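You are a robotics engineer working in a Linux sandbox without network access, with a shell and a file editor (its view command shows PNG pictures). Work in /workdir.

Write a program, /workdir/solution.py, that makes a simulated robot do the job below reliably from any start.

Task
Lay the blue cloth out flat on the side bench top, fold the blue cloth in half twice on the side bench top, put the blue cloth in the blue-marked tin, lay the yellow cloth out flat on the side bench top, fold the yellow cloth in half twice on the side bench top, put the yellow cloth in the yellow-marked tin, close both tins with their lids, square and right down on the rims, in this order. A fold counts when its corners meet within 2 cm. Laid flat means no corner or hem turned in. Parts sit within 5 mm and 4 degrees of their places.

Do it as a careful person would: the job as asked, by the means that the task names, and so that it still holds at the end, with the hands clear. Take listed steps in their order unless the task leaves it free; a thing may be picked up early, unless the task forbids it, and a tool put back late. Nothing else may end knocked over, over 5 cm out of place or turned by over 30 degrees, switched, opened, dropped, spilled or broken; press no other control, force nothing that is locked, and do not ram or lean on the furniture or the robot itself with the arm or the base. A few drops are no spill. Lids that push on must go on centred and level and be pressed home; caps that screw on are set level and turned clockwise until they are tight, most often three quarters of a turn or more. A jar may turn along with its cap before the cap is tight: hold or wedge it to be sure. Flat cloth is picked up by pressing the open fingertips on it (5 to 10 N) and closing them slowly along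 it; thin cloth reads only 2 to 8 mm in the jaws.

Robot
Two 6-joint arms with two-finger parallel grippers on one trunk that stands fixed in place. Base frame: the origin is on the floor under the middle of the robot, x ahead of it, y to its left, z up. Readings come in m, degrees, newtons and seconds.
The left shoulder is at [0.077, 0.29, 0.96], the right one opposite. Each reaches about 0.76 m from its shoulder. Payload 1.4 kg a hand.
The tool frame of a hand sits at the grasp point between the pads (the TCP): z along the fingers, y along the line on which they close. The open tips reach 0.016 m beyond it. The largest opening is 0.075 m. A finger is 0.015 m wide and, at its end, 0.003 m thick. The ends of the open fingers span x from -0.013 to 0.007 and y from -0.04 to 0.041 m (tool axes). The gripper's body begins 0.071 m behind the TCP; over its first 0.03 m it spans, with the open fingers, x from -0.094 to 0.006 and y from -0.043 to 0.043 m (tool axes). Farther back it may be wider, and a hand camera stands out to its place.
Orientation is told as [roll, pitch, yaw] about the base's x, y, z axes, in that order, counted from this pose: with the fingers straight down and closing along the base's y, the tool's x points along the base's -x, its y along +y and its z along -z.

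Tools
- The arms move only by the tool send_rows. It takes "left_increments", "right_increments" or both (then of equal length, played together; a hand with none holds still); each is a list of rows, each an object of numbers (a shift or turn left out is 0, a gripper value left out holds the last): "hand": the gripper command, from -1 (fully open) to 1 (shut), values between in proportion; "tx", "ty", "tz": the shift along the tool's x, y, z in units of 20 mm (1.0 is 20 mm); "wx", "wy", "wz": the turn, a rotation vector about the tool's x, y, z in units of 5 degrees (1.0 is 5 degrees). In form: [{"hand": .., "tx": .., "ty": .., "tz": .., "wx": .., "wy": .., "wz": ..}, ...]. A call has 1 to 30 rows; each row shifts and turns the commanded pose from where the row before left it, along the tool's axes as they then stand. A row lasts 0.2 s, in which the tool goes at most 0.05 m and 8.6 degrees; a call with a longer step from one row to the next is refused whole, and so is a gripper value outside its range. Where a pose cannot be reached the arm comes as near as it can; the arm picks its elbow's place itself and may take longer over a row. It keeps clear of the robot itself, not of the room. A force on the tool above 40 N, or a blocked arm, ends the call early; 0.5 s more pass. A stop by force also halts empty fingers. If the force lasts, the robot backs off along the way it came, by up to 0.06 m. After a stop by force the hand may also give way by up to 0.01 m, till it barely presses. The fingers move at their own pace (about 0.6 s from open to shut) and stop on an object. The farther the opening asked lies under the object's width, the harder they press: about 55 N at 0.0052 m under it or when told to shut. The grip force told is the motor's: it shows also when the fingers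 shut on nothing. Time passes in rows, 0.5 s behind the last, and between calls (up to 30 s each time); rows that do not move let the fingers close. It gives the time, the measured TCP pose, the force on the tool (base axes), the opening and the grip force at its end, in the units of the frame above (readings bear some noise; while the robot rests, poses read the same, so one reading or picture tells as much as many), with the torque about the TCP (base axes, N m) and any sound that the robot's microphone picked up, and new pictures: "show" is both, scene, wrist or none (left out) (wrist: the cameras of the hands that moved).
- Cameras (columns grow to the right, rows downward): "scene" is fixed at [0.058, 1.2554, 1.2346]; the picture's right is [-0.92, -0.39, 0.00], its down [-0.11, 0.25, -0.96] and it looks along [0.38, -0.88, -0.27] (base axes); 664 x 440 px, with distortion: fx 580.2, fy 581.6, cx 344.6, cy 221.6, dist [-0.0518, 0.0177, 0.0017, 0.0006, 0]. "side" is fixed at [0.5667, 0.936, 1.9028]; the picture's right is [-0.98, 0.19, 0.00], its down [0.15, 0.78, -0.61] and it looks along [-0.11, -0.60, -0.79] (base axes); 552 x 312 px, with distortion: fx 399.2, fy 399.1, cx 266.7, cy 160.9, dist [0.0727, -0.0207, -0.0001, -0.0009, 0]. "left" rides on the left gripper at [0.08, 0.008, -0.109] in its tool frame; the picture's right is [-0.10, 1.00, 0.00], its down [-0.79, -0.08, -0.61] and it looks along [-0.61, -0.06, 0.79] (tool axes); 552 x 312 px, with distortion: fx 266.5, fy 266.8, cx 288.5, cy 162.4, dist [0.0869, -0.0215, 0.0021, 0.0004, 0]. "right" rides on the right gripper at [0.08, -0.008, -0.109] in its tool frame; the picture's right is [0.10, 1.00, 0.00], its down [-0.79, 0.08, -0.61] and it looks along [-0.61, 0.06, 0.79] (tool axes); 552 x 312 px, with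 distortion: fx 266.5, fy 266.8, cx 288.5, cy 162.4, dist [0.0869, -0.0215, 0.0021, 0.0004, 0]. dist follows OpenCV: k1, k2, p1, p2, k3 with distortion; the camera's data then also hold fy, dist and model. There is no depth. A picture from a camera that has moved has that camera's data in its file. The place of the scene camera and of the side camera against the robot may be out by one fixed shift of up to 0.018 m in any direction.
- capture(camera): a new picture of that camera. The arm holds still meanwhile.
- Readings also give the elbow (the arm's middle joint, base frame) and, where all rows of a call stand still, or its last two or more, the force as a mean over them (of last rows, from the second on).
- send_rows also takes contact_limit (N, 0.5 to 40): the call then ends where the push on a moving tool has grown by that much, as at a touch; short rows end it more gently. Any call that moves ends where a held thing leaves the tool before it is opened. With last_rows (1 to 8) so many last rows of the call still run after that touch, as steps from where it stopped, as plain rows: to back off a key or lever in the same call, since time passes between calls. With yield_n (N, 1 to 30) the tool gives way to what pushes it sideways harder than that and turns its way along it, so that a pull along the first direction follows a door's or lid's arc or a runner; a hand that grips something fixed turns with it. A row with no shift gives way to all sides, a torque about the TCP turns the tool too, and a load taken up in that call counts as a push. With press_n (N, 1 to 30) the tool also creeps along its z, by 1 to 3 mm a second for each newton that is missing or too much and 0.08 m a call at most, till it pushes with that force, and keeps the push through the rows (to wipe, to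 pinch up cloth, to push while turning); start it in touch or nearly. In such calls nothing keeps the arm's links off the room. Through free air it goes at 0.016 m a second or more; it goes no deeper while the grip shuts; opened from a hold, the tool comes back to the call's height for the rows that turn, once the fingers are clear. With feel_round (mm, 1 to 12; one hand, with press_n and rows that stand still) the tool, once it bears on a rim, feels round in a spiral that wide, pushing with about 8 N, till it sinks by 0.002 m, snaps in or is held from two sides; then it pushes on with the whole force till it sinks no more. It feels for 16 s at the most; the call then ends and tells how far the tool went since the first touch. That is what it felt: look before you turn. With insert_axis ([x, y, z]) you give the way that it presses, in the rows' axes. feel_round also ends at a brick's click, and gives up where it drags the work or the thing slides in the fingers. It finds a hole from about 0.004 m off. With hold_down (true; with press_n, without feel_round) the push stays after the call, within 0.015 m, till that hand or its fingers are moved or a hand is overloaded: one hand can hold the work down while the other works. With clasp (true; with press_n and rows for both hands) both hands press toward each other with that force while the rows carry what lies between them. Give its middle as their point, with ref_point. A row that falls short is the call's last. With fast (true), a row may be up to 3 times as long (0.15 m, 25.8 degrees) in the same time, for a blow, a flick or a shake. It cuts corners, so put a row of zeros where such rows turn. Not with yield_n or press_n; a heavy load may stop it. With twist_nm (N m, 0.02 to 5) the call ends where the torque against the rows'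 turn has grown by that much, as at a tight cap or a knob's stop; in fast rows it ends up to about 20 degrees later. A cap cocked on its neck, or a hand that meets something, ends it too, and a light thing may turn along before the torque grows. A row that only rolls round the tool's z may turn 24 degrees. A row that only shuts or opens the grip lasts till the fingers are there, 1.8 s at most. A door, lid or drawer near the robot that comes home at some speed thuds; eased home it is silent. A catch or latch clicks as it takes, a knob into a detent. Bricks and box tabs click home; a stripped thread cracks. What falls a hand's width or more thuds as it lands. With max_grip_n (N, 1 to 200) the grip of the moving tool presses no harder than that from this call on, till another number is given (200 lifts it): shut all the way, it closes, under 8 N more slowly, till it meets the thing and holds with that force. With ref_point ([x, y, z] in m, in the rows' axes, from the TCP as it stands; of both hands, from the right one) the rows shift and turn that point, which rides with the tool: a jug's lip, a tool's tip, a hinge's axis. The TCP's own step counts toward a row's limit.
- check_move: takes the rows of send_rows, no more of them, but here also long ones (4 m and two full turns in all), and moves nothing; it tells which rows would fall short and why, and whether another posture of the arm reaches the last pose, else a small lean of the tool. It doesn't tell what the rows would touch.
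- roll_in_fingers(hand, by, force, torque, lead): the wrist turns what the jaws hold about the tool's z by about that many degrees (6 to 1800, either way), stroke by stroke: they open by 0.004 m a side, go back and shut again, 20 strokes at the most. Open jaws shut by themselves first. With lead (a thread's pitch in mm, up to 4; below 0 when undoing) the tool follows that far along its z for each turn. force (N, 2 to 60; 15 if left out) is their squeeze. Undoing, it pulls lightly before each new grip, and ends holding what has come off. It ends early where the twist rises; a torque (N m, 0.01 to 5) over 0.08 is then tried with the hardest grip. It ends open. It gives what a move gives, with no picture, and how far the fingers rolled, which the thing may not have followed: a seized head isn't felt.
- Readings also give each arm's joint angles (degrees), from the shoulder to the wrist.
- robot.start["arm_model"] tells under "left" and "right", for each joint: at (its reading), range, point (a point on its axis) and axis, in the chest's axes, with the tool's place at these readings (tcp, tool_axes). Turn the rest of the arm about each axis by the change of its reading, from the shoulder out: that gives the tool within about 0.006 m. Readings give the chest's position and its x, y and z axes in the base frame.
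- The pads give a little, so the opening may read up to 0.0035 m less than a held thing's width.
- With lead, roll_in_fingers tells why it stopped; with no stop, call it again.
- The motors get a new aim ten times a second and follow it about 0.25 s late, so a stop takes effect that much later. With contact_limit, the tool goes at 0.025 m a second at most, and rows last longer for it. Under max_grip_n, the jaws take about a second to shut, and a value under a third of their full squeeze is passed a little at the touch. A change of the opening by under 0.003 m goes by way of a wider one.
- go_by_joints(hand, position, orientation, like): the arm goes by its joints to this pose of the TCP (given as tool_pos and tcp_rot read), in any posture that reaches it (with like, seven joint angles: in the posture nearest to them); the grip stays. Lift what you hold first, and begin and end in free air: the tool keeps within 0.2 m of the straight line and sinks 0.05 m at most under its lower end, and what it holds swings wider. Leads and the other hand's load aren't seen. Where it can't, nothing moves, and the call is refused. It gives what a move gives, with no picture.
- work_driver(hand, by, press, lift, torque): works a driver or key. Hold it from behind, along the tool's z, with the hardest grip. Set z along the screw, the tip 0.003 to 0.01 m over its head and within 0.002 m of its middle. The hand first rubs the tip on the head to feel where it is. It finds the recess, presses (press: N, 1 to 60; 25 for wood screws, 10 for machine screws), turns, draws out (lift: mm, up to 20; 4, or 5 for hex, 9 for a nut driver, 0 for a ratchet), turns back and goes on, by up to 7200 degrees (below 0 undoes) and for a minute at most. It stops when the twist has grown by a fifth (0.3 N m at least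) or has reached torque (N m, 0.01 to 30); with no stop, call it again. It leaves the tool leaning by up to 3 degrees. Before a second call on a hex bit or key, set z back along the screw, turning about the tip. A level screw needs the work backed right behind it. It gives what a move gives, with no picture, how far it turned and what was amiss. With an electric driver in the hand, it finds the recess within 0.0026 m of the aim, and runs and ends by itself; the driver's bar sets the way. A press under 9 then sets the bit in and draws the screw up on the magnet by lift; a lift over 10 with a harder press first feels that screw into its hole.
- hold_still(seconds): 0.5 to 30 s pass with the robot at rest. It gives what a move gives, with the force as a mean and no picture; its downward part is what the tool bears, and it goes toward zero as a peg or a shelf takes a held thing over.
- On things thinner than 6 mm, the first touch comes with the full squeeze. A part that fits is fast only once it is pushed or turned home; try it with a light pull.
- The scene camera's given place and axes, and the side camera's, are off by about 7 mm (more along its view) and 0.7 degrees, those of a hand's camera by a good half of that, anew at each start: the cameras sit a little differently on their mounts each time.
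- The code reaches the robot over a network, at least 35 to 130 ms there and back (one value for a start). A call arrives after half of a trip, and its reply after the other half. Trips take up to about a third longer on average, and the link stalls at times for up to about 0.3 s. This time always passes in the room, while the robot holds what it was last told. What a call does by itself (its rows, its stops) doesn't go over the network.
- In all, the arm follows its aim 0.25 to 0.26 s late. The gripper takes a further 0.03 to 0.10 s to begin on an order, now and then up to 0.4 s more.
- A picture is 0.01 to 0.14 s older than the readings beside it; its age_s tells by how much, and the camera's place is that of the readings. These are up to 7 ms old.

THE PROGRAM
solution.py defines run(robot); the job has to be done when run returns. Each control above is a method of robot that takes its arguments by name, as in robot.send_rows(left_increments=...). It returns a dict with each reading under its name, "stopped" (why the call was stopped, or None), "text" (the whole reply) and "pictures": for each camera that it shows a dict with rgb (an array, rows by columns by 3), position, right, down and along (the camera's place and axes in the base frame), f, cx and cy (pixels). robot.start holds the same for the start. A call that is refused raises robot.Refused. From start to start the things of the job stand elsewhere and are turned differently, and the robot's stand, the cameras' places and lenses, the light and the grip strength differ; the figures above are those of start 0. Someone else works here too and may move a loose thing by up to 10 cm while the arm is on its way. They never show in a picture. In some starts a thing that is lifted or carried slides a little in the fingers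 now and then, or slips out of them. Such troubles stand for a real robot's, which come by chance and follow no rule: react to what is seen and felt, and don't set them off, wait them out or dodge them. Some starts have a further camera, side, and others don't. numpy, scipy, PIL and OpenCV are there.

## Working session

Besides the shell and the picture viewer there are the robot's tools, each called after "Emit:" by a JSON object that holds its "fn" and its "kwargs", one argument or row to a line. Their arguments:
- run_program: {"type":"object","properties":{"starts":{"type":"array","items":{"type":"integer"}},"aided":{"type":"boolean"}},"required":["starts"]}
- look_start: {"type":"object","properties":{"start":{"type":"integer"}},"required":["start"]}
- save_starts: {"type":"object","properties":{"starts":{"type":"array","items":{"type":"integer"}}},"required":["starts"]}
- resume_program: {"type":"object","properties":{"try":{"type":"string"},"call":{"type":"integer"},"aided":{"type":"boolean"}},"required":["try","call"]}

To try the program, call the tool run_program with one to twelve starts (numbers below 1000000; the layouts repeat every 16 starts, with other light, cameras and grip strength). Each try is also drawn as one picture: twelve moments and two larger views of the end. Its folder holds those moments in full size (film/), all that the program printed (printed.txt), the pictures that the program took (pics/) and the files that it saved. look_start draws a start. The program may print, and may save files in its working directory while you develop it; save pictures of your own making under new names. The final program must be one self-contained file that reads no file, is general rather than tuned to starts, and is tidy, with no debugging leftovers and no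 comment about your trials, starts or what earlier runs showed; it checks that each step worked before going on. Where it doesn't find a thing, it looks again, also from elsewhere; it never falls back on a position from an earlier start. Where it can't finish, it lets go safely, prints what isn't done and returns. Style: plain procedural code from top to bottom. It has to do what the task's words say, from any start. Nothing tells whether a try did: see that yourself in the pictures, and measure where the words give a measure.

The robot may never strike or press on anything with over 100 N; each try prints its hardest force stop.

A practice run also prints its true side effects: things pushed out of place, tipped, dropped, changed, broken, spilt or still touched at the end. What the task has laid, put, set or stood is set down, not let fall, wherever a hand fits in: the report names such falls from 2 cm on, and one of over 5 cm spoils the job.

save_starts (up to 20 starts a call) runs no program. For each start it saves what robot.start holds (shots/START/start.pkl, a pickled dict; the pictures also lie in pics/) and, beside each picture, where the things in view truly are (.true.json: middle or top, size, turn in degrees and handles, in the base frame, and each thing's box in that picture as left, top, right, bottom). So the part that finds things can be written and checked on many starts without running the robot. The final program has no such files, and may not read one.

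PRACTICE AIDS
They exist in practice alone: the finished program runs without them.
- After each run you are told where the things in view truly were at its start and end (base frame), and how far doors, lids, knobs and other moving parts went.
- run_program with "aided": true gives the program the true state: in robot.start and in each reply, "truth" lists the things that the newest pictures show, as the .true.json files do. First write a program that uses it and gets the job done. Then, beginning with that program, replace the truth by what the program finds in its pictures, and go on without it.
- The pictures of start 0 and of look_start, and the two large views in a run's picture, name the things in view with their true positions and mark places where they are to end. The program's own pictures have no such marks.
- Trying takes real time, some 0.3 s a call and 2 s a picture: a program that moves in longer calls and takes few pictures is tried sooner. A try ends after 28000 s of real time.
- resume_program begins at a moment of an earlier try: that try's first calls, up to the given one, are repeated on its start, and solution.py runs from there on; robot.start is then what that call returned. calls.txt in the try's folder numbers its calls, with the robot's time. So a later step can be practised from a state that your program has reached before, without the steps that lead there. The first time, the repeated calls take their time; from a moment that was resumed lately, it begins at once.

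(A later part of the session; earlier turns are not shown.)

```bash
cd /workdir && ls dev && wc -l dev/*.py && ls runs | tail -20
```

```text
L
__pycache__
ba.py
big.py
build.py
calls.py
corner.py
corners.pkl
crop.py
ed.py
feas.py
film.py
fit.py
kin.py
lib.py
mock.py
off.py
ortho.py
p1_arm.py
p2_vision.py
p3_cloth.py
p4_hold.py
p5_flat.py
p6_fold.py
p7_lids.py
plot.py
probe.pkl
queue.txt
rec.py
shapes.py
sheet.py
summ.py
t_a.py
t_b.py
t_body.py
t_c.py
t_cal.py
t_f2.py
t_l.py
tucks.py
vis.py
x_body.py
x_cal.py
x_dyn.py
x_f1.py
x_f2.py
x_flat.py
x_fold.py
x_lid.py
x_lv.py
x_one.py
x_pinch.py
x_sc.py
x_scoop.py
x_sw.py
x_t2.py
x_tin.py
x_two.py
zoom.py
    79 dev/ba.py
    11 dev/big.py
    13 dev/build.py
     8 dev/calls.py
    11 dev/corner.py
     9 dev/crop.py
     6 dev/ed.py
    20 dev/feas.py
     4 dev/film.py
    43 dev/fit.py
    95 dev/kin.py
  1798 dev/lib.py
    20 dev/mock.py
    17 dev/off.py
    29 dev/ortho.py
   398 dev/p1_arm.py
   311 dev/p2_vision.py
   210 dev/p3_cloth.py
   315 dev/p4_hold.py
   232 dev/p5_flat.py
   100 dev/p6_fold.py
   232 dev/p7_lids.py
    10 dev/plot.py
   108 dev/rec.py
    26 dev/shapes.py
    15 dev/sheet.py
    12 dev/summ.py
    13 dev/t_a.py
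     4 dev/t_b.py
    25 dev/t_body.py
    32 dev/t_c.py
    11 dev/t_cal.py
    20 dev/t_f2.py
    18 dev/t_l.py
    18 dev/tucks.py
    17 dev/vis.py
    25 dev/x_body.py
    25 dev/x_cal.py
    14 dev/x_dyn.py
     5 dev/x_f1.py
    11 dev/x_f2.py
    35 dev/x_flat.py
     6 dev/x_fold.py
     5 dev/x_lid.py
     6 dev/x_lv.py
    16 dev/x_one.py
    24 dev/x_pinch.py
    23 dev/x_sc.py
    26 dev/x_scoop.py
    17 dev/x_sw.py
    12 dev/x_t2.py
    14 dev/x_tin.py
    11 dev/x_two.py
    12 dev/zoom.py
  4577 total
055_start14
055_start21
055_start29
056_start0
056_start1
056_start2
056_start3
056_start4
056_start5
056_start6
056_start7
057_start7
058_start7
059_start0
060_start0
061_start0
062_start0
063_start0
064_start0
065_start0
```

```bash
cd /workdir/dev && cat p1_arm.py
```

```text
"""Lay out two cloths, fold each twice, put each in its tin and close the tins.

A pose is (position, rotation matrix) of a tool in the base frame. Lengths are in
metres and angles in radians.
"""
import itertools

import cv2
import numpy as np
from scipy import ndimage
from scipy.optimize import least_squares
from scipy.spatial.transform import Rotation

DEG = np.pi / 180
HANDS = ("left", "right")
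OTHER = {"left": "right", "right": "left"}
SIDE = {"left": 1, "right": -1}
COLOURS = ("blue", "yellow")
UP = np.array([0.0, 0.0, 1.0])
FINGERS_DOWN = np.diag([-1.0, 1.0, -1.0])
OPEN = 0.075
TIP = np.array([0.002, 0.0, 0.014])  # between the fingertips, tool frame

# Joints: heading, shoulder, elbow, wrist pitch, wrist swing, roll.
JOINT_LOW = np.array([-140, -60, 42, -70, -84, -113]) * DEG  # a straighter elbow follows badly
JOINT_HIGH = np.array([140, 112, 155, 99, 84, 113]) * DEG
JOINT_FRICTION = np.array([0.3, 1.3, 0.75, 0.55, 0.55, 0.65]) * DEG
JOINT_PLAY = np.array([0.16, 0.08, 0.03, 0.03, 0.12, 0.15]) * DEG
JOINT_SAG = 0.07 * DEG  # per N m
JOINT_STIFFNESS = np.array([80, 80, 80, 12, 12, 12])  # N m per radian

# Balls (tool x, y, z, radius) that enclose a gripper with its camera.
HAND_BALLS = np.array([[-0.004, 0, 0.0, 0.016], [-0.03, 0.028, -0.046, 0.014], [-0.03, -0.028, -0.046, 0.014],
                       [-0.084, 0.034, -0.072, 0.013], [-0.084, -0.034, -0.072, 0.013],
                       [-0.003, 0.036, -0.084, 0.012], [-0.003, -0.036, -0.084, 0.012], [-0.044, 0, -0.09, 0.035],
                       [-0.042, 0, -0.14, 0.033], [0.085, 0, -0.117, 0.018], [0.035, 0, -0.119, 0.012]])
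ARM_ROOM = 0.028  # to be kept between the arms
CLEAR = 0.09  # a tool this high over the bench passes over all that is on it

ARMS = {}   # per hand: geometry, calibration and the state of its command
STATE = {}  # the robot, its last reply and what is known of the bench


# ---------------------------------------------------------------- geometry

def turn(vector):
    return cv2.Rodrigues(np.asarray(vector, float))[0]


def turn_of(matrix):
    return Rotation.from_matrix(matrix).as_rotvec()


def unit(vector):
    return vector / max(np.linalg.norm(vector), 1e-9)


def distance(a, b):
    return float(np.linalg.norm(np.asarray(a)[:2] - np.asarray(b)[:2]))


def heading(vector):
    return float(np.arctan2(vector[1], vector[0]))


def toward(angle):
    return np.array([np.cos(angle), np.sin(angle)])


def wrap(angle, period=2 * np.pi):
    return (angle + period / 2) % period - period / 2


def above(point, height):
    """The point at this height over the bench top."""
    return np.array([point[0], point[1], STATE["bench_z"] + height])


def attitude(yaw, lean=0.0, lean_to=None):
    """Tool rotation: the camera faces yaw and the fingers point lean off the vertical toward lean_to."""
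    lean_to = yaw if lean_to is None else lean_to
    return turn(lean * np.array([np.sin(lean_to), -np.cos(lean_to), 0])) @ turn(yaw * UP) @ FINGERS_DOWN


def yaw_of(rotation):
    return wrap(heading(rotation[:, 1]) - np.pi / 2)


def tip_pose(spot, height, rotation):
    return above(spot, height) - rotation @ TIP, rotation


def tip_of(pose):
    return pose[0] + pose[1] @ TIP


def leant(pose, lean, lean_to):
    """The pose tilted about its fingertips, so that the fingers point more toward lean_to."""
    rotation = turn(lean * np.array([np.sin(lean_to), -np.cos(lean_to), 0])) @ pose[1]
    return tip_of(pose) - rotation @ TIP, rotation


# ---------------------------------------------------------------- arm model

def read_pose(reply, hand):
    rotation = Rotation.from_euler("xyz", reply[hand + "_tcp_rot"], degrees=True).as_matrix()
    return np.array(reply[hand + "_tool_pos"]), rotation @ FINGERS_DOWN


def set_up(robot):
    STATE.clear()
    STATE.update(robot=robot, reply=robot.start, bench_z=robot.start["chest position"][2] - 0.23, far=np.inf,
                 tins={}, lids={}, closed=[], cloths={}, tried=[], chance=np.random.default_rng(0))
    for hand in HANDS:
        model = robot.start["arm_model"][hand]
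        point, axis = np.array(model["point"]), np.array(model["axis"])
        wrist = point[5] + axis[5] * ((point[6] - point[5]) @ axis[5])
        ARMS[hand] = dict(
            base=np.r_[point[0][:2], point[1][2]] + robot.start["chest position"],
            links=[distance(point[1], point[0]), np.linalg.norm(point[3] - point[1]),
                   np.linalg.norm(point[4] - point[3]), np.linalg.norm(wrist - point[4])],
            tcp=np.array(model["tool_axes"]) @ (model["tcp"] - wrist),
            offset=np.zeros(6), shift=np.zeros(3), lens_shift=np.zeros(3), lens_turn=np.zeros(3),
            command=read_pose(robot.start, hand), bias=np.zeros(6), going=np.zeros(6), gap=OPEN, adrift=False)
        ARMS[hand]["joints"] = solve(hand, ARMS[hand]["command"])


def chain(hand, joints):
    """Places of shoulder, elbow and both wrist joints, and the tool's pose, of the ideal arm."""
    arm = ARMS[hand]
    frame = turn(joints[0] * UP)
    places = [arm["base"] + frame[:, 0] * arm["links"][0]]
    for k in (1, 2, 3):
        frame = frame @ turn([0, joints[k], 0])
        places.append(places[-1] + frame[:, 2] * arm["links"][k])
    frame = frame @ turn([joints[4], 0, 0]) @ turn(joints[5] * UP)
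    return np.array(places), (places[-1] + frame @ arm["tcp"], frame)


def solve(hand, pose):
    """Joint angles of the ideal arm for a pose; the elbow is straight where the pose is too far."""
    arm = ARMS[hand]
    out, upper, fore, drop = arm["links"]
    wrist = pose[0] - pose[1] @ arm["tcp"] - arm["base"]
    local = turn(-heading(wrist) * UP) @ pose[1]
    pitch = np.arctan2(local[0, 2], local[2, 2]) % (2 * np.pi)
    r, z = np.hypot(wrist[0], wrist[1]) - out - drop * np.sin(pitch), wrist[2] - drop * np.cos(pitch)
    bend = np.arccos(np.clip((r * r + z * z - upper ** 2 - fore ** 2) / (2 * upper * fore), -1, 1))
    lift = np.arctan2(r, z) - np.arctan2(fore * np.sin(bend), upper + fore * np.cos(bend))
    return np.array([heading(wrist), lift, bend, pitch - lift - bend,
                     -np.arcsin(np.clip(local[1, 2], -1, 1)), np.arctan2(local[1, 0], local[1, 1])])


def give(hand, joints, force):
    """How far the joints give when the fingertips push with this force."""
    tips = [tip_of(chain(hand, joints + 0.001 * step)[1]) for step in np.vstack([np.zeros(6), np.eye(6)])]
    return (np.array(tips[1:]) - tips[0]) @ force / 0.001 / JOINT_STIFFNESS


def sag(hand, joints):
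    """How far the pitch joints give under the arm's own weight."""
    reach = np.array(ARMS[hand]["links"][1:]) * np.sin(np.cumsum(joints[1:4])) * [31, 19, 23]
    return JOINT_SAG * np.r_[0, np.cumsum(reach[::-1])[::-1], 0, 0]


def true_pose(hand, joints, going):
    """Where the tool really is at these joint readings, by the calibration."""
    arm = ARMS[hand]
    position, rotation = chain(hand, joints + arm["offset"] + sag(hand, joints) - JOINT_PLAY * going)[1]
    return position + arm["shift"], rotation


def joints_for(hand, pose):
    """The joint readings at which the tool really is at this pose."""
    joints = solve(hand, (pose[0] - ARMS[hand]["shift"], pose[1])) - ARMS[hand]["offset"]
    return joints - sag(hand, joints)


def measured(hand):
    return true_pose(hand, solve(hand, read_pose(STATE["reply"], hand)), ARMS[hand]["going"])


def aimed(hand):
    """The pose that the next path starts from: the measured one, or the aim of a tool that presses."""
    return true_pose(hand, ARMS[hand]["joints"], ARMS[hand]["going"])


def ball_centres(pose):
    return pose[0] + HAND_BALLS[:, :3] @ pose[1].T


def leeway(hand, pose):
    """The smallest angle by which the joints stay in range and the gripper off the trunk, wall and bench."""
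    joints = joints_for(hand, pose)
    x, y, z = (ball_centres(chain(hand, joints)[1]) - ARMS[hand]["base"]).T
    plate = np.hypot(np.maximum(x - 0.124, 0), np.maximum(np.abs(z + 0.138) - 0.036, 0))
    foot = np.sqrt(x * x + y * y + np.maximum(z, 0) ** 2) - 0.075
    x, _, z = ball_centres(pose).T
    bench = np.r_[1, z[1:] - min(STATE["bench_z"], z[0] - 0.012)]
    room = np.min([plate, foot, STATE["far"] - x, bench] - HAND_BALLS[:, 3])
    return min((joints - JOINT_LOW).min(), (JOINT_HIGH - joints).min(), room / 0.35)


def balls(hand, pose):
    """Centres and radii of balls that enclose the gripper, wrist and forearm."""
    places = chain(hand, solve(hand, pose))[0]
    motor = places[3] + np.r_[unit((places[3] - places[0])[:2]) * 0.05, 0]
    centres = np.vstack([ball_centres(pose), motor, places[3], places[2],
                         0.7 * places[2] + 0.3 * places[1], 0.4 * places[2] + 0.6 * places[1], places[1]])
    return centres, np.r_[HAND_BALLS[:, 3], 0.04, 0.035, 0.05, 0.055, 0.04, 0.065]


def clearance(poses):
    """The room between the two arms; a hand that is not named stays where it is."""
    (a, ra), (b, rb) = (balls(hand, poses.get(hand) or aimed(hand)) for hand in HANDS)
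    return (np.linalg.norm(a[:, None] - b, axis=2) - ra[:, None] - rb).min()


# ---------------------------------------------------------------- motion

def steps_between(a, b, stride, swing=6 * DEG):
    return int(np.ceil(max(np.linalg.norm(b[0] - a[0]) / stride, np.linalg.norm(turn_of(a[1].T @ b[1])) / swing, 1)))


def straight(a, b, count):
    """count poses from a (left out) to b."""
    swing = turn_of(a[1].T @ b[1])
    return [(a[0] + (b[0] - a[0]) * k / count, a[1] @ turn(swing * k / count)) for k in range(1, count + 1)]


def command_for(hand, pose, force):
    """The command that takes the tool on to pose and pushes with the force there; every joint is led by its friction."""
    arm = ARMS[hand]
    joints = joints_for(hand, pose)
    change = joints + JOINT_PLAY * arm["going"] - arm["joints"]
    arm["going"] = np.clip(arm["going"] + change / (0.12 * DEG), -1, 1)
    arm["joints"] = joints + JOINT_PLAY * arm["going"]
    led = arm["joints"] + arm["bias"] + JOINT_FRICTION * arm["going"]
    if force.any():
        led += give(hand, joints, force)
    return chain(hand, np.clip(led, JOINT_LOW - np.array([2, 2, 25, 2, 2, 2]) * DEG, JOINT_HIGH + 2 * DEG))[1]


def row_to(hand, command, gap):
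    position, rotation = ARMS[hand]["command"]
    values = np.r_[rotation.T @ (command[0] - position) / 0.02, turn_of(rotation.T @ command[1]) / (5 * DEG),
                   np.clip(1 - 2 * gap / OPEN, -1, 1)]
    ARMS[hand].update(command=command, gap=gap)
    return dict(zip(("tx", "ty", "tz", "wx", "wy", "wz", "hand"), map(float, values.round(6))))


def cut_short():
    """Why the last call didn't take the tools to their aims, or None."""
    return STATE["reply"]["stopped"] or ("out of reach" if "out of reach" in STATE["reply"]["text"] else None)


def take_reading(hand):
    """Learn how far the resting arm lies off its command; start afresh if the command was cut short."""
    arm = ARMS[hand]
    pose = read_pose(STATE["reply"], hand)
    arm["joints"] = solve(hand, pose)
    arm["bias"] = solve(hand, arm["command"]) - arm["joints"] - JOINT_FRICTION * arm["going"]
    if cut_short() or np.abs(arm["bias"]).max() > 6 * DEG:
        arm.update(command=pose, bias=np.zeros(6), going=np.zeros(6), adrift=True)


def item(values, k):
    values = np.atleast_1d(values)
    return values[min(k, len(values) - 1)]


def play(paths, gaps=None, push=0, slants=None, rest=0, free=True, **options):
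    """Run the hands along paths of poses, one pose a row.

    Each hand's gap, and the downward push in newtons, is one value or one for each pose.
    A hand's slant is the sideways force (x, y) for each newton of push.
    free says that nothing holds the tools back at the end. Returns False if the robot stopped early.
    """
    count = max(len(path) for path in paths.values())
    rows, pace = {hand: [] for hand in paths}, 3 if options.get("fast") else 1
    for k in range(count + rest):
        commands = {hand: command_for(hand, path[min(k, len(path) - 1)], item(push, k) * np.r_[(slants or {}).get(hand, [0, 0]), -1])
                    for hand, path in paths.items()}
        parts = max(steps_between(ARMS[hand]["command"], commands[hand], 0.049 * pace, 8.4 * DEG * pace) for hand in paths)
        for hand in paths:
            gap = item((gaps or {}).get(hand, ARMS[hand]["gap"]), k)
            for part in straight(ARMS[hand]["command"], commands[hand], parts):
                rows[hand].append(row_to(hand, part, gap))
    for first in range(0, len(next(iter(rows.values()))), 30):
        batch = {hand + "_increments": rows[hand][first:first + 30] for hand in paths}
        STATE["reply"] = STATE["robot"].send_rows(**batch, **options)
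        if cut_short():
            print("move cut short:", cut_short())
            break
    if free or cut_short():
        for hand in paths:
            take_reading(hand)
    return not cut_short()


def move(goals, stride=0.035, **options):
    """Move the tools in straight lines; they arrive together."""
    count = max(steps_between(aimed(hand), goal, stride) for hand, goal in goals.items())
    return play({hand: straight(aimed(hand), goal, count) for hand, goal in goals.items()}, **options)


def settle(goals, within=0.001):
    """Correct what friction has left of the way to the goals."""
    for _ in range(3):
        off = {hand: goal for hand, goal in goals.items() if steps_between(measured(hand), goal, within, within * 8) > 1}
        if not off:
            break
        move(off, rest=2)


def rise(hands, height, **options):
    """Lift the tools straight up to at least this height over the bench, leaning as the wrists need it."""
    goals = {}
    for hand in hands:
        position, rotation = measured(hand)
        if position[2] < STATE["bench_z"] + height - 0.005:
            goals[hand] = within_reach(hand, (above(position, height), rotation))
    return move(goals, **options) if goals else True


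def within_reach(hand, pose):
    """The pose, leant toward or away from the shoulder as far as is needed to reach it."""
    tried = []
    for lean in sorted(range(-40, 80, 2), key=abs):
        option = leant(pose, lean * DEG, heading(pose[0] - ARMS[hand]["base"]))
        tried.append((leeway(hand, option), option))
        if tried[-1][0] > DEG:
            break
    return max(tried, key=lambda each: each[0])[1]


def apart(poses):
    """The poses within reach; two hands lean away from each other as far as they need to."""
    way = heading(tip_of(poses["right"]) - tip_of(poses["left"])) if len(poses) == 2 else 0
    for lean in np.arange(0, 45, 3) * DEG:
        option = {hand: within_reach(hand, leant(pose, SIDE[hand] * lean, way)) for hand, pose in poses.items()}
        if len(poses) == 1 or clearance(option) > ARM_ROOM:
            break
    return option


def joint_path(hand, goal):
    """Poses along an even turn of all joints to goal, kept above the lower of its two ends."""
    first, last = joints_for(hand, aimed(hand)), joints_for(hand, goal)
    count = max(steps_between(aimed(hand), goal, 0.04, 7 * DEG), int(np.abs(last - first).max() / (9 * DEG)))
    floor = min(aimed(hand)[0][2], goal[0][2])
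    path = [true_pose(hand, first + (last - first) * k / count, 0) for k in range(1, count + 1)]
    return [within_reach(hand, (np.r_[position[:2], max(position[2], floor)], rotation))
            for position, rotation in path[:-1]] + [goal]


def rest_pose(hand):
    base = ARMS[hand]["base"]
    return base + [0.26, SIDE[hand] * 0.1, -0.01], attitude(SIDE[hand] * 10 * DEG, 8 * DEG)


def regain(hand):
    """Give an empty hand whose command was cut short a known one again."""
    arm = ARMS[hand]
    position, rotation = chain(hand, joints_for(hand, within_reach(hand, measured(hand))))[1]
    angles = Rotation.from_matrix(rotation @ FINGERS_DOWN).as_euler("xyz", degrees=True)
    try:
        STATE["reply"] = STATE["robot"].go_by_joints(hand=hand, position=position.tolist(), orientation=angles.tolist())
    except STATE["robot"].Refused:
        return
    arm.update(command=(position, rotation), going=np.zeros(6), adrift=False)
    take_reading(hand)


def travel(goals, **options):
    """Go through free air to the goals; an empty hand that is in the way makes room first."""
    rise(goals, CLEAR)
    for hand in goals:
        if ARMS[hand]["adrift"]:
            regain(hand)
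    paths = {hand: joint_path(hand, goal) for hand, goal in goals.items()}
    count = max(len(path) for path in paths.values())
    room = min(clearance({hand: path[min(k, len(path) - 1)] for hand, path in paths.items()}) for k in range(count))
    if room < min(ARM_ROOM, clearance({}) - 0.002):
        idle = [hand for hand in HANDS if hand not in goals and ARMS[hand]["gap"] > 0]
        rise(idle, CLEAR)
        move({hand: aside(hand, aimed(hand)) for hand in idle or goals})
        play({hand: joint_path(hand, rest_pose(hand) if idle else aside(hand, goals[hand])) for hand in idle or goals})
        paths = {hand: joint_path(hand, goal) for hand, goal in goals.items()}
    return play(paths, **options)


def aside(hand, pose):
    return within_reach(hand, (pose[0] + [0, SIDE[hand] * 0.09, 0.01], pose[1]))


def park(hands=HANDS):
    travel({hand: rest_pose(hand) for hand in hands}, gaps={hand: OPEN for hand in hands})
```

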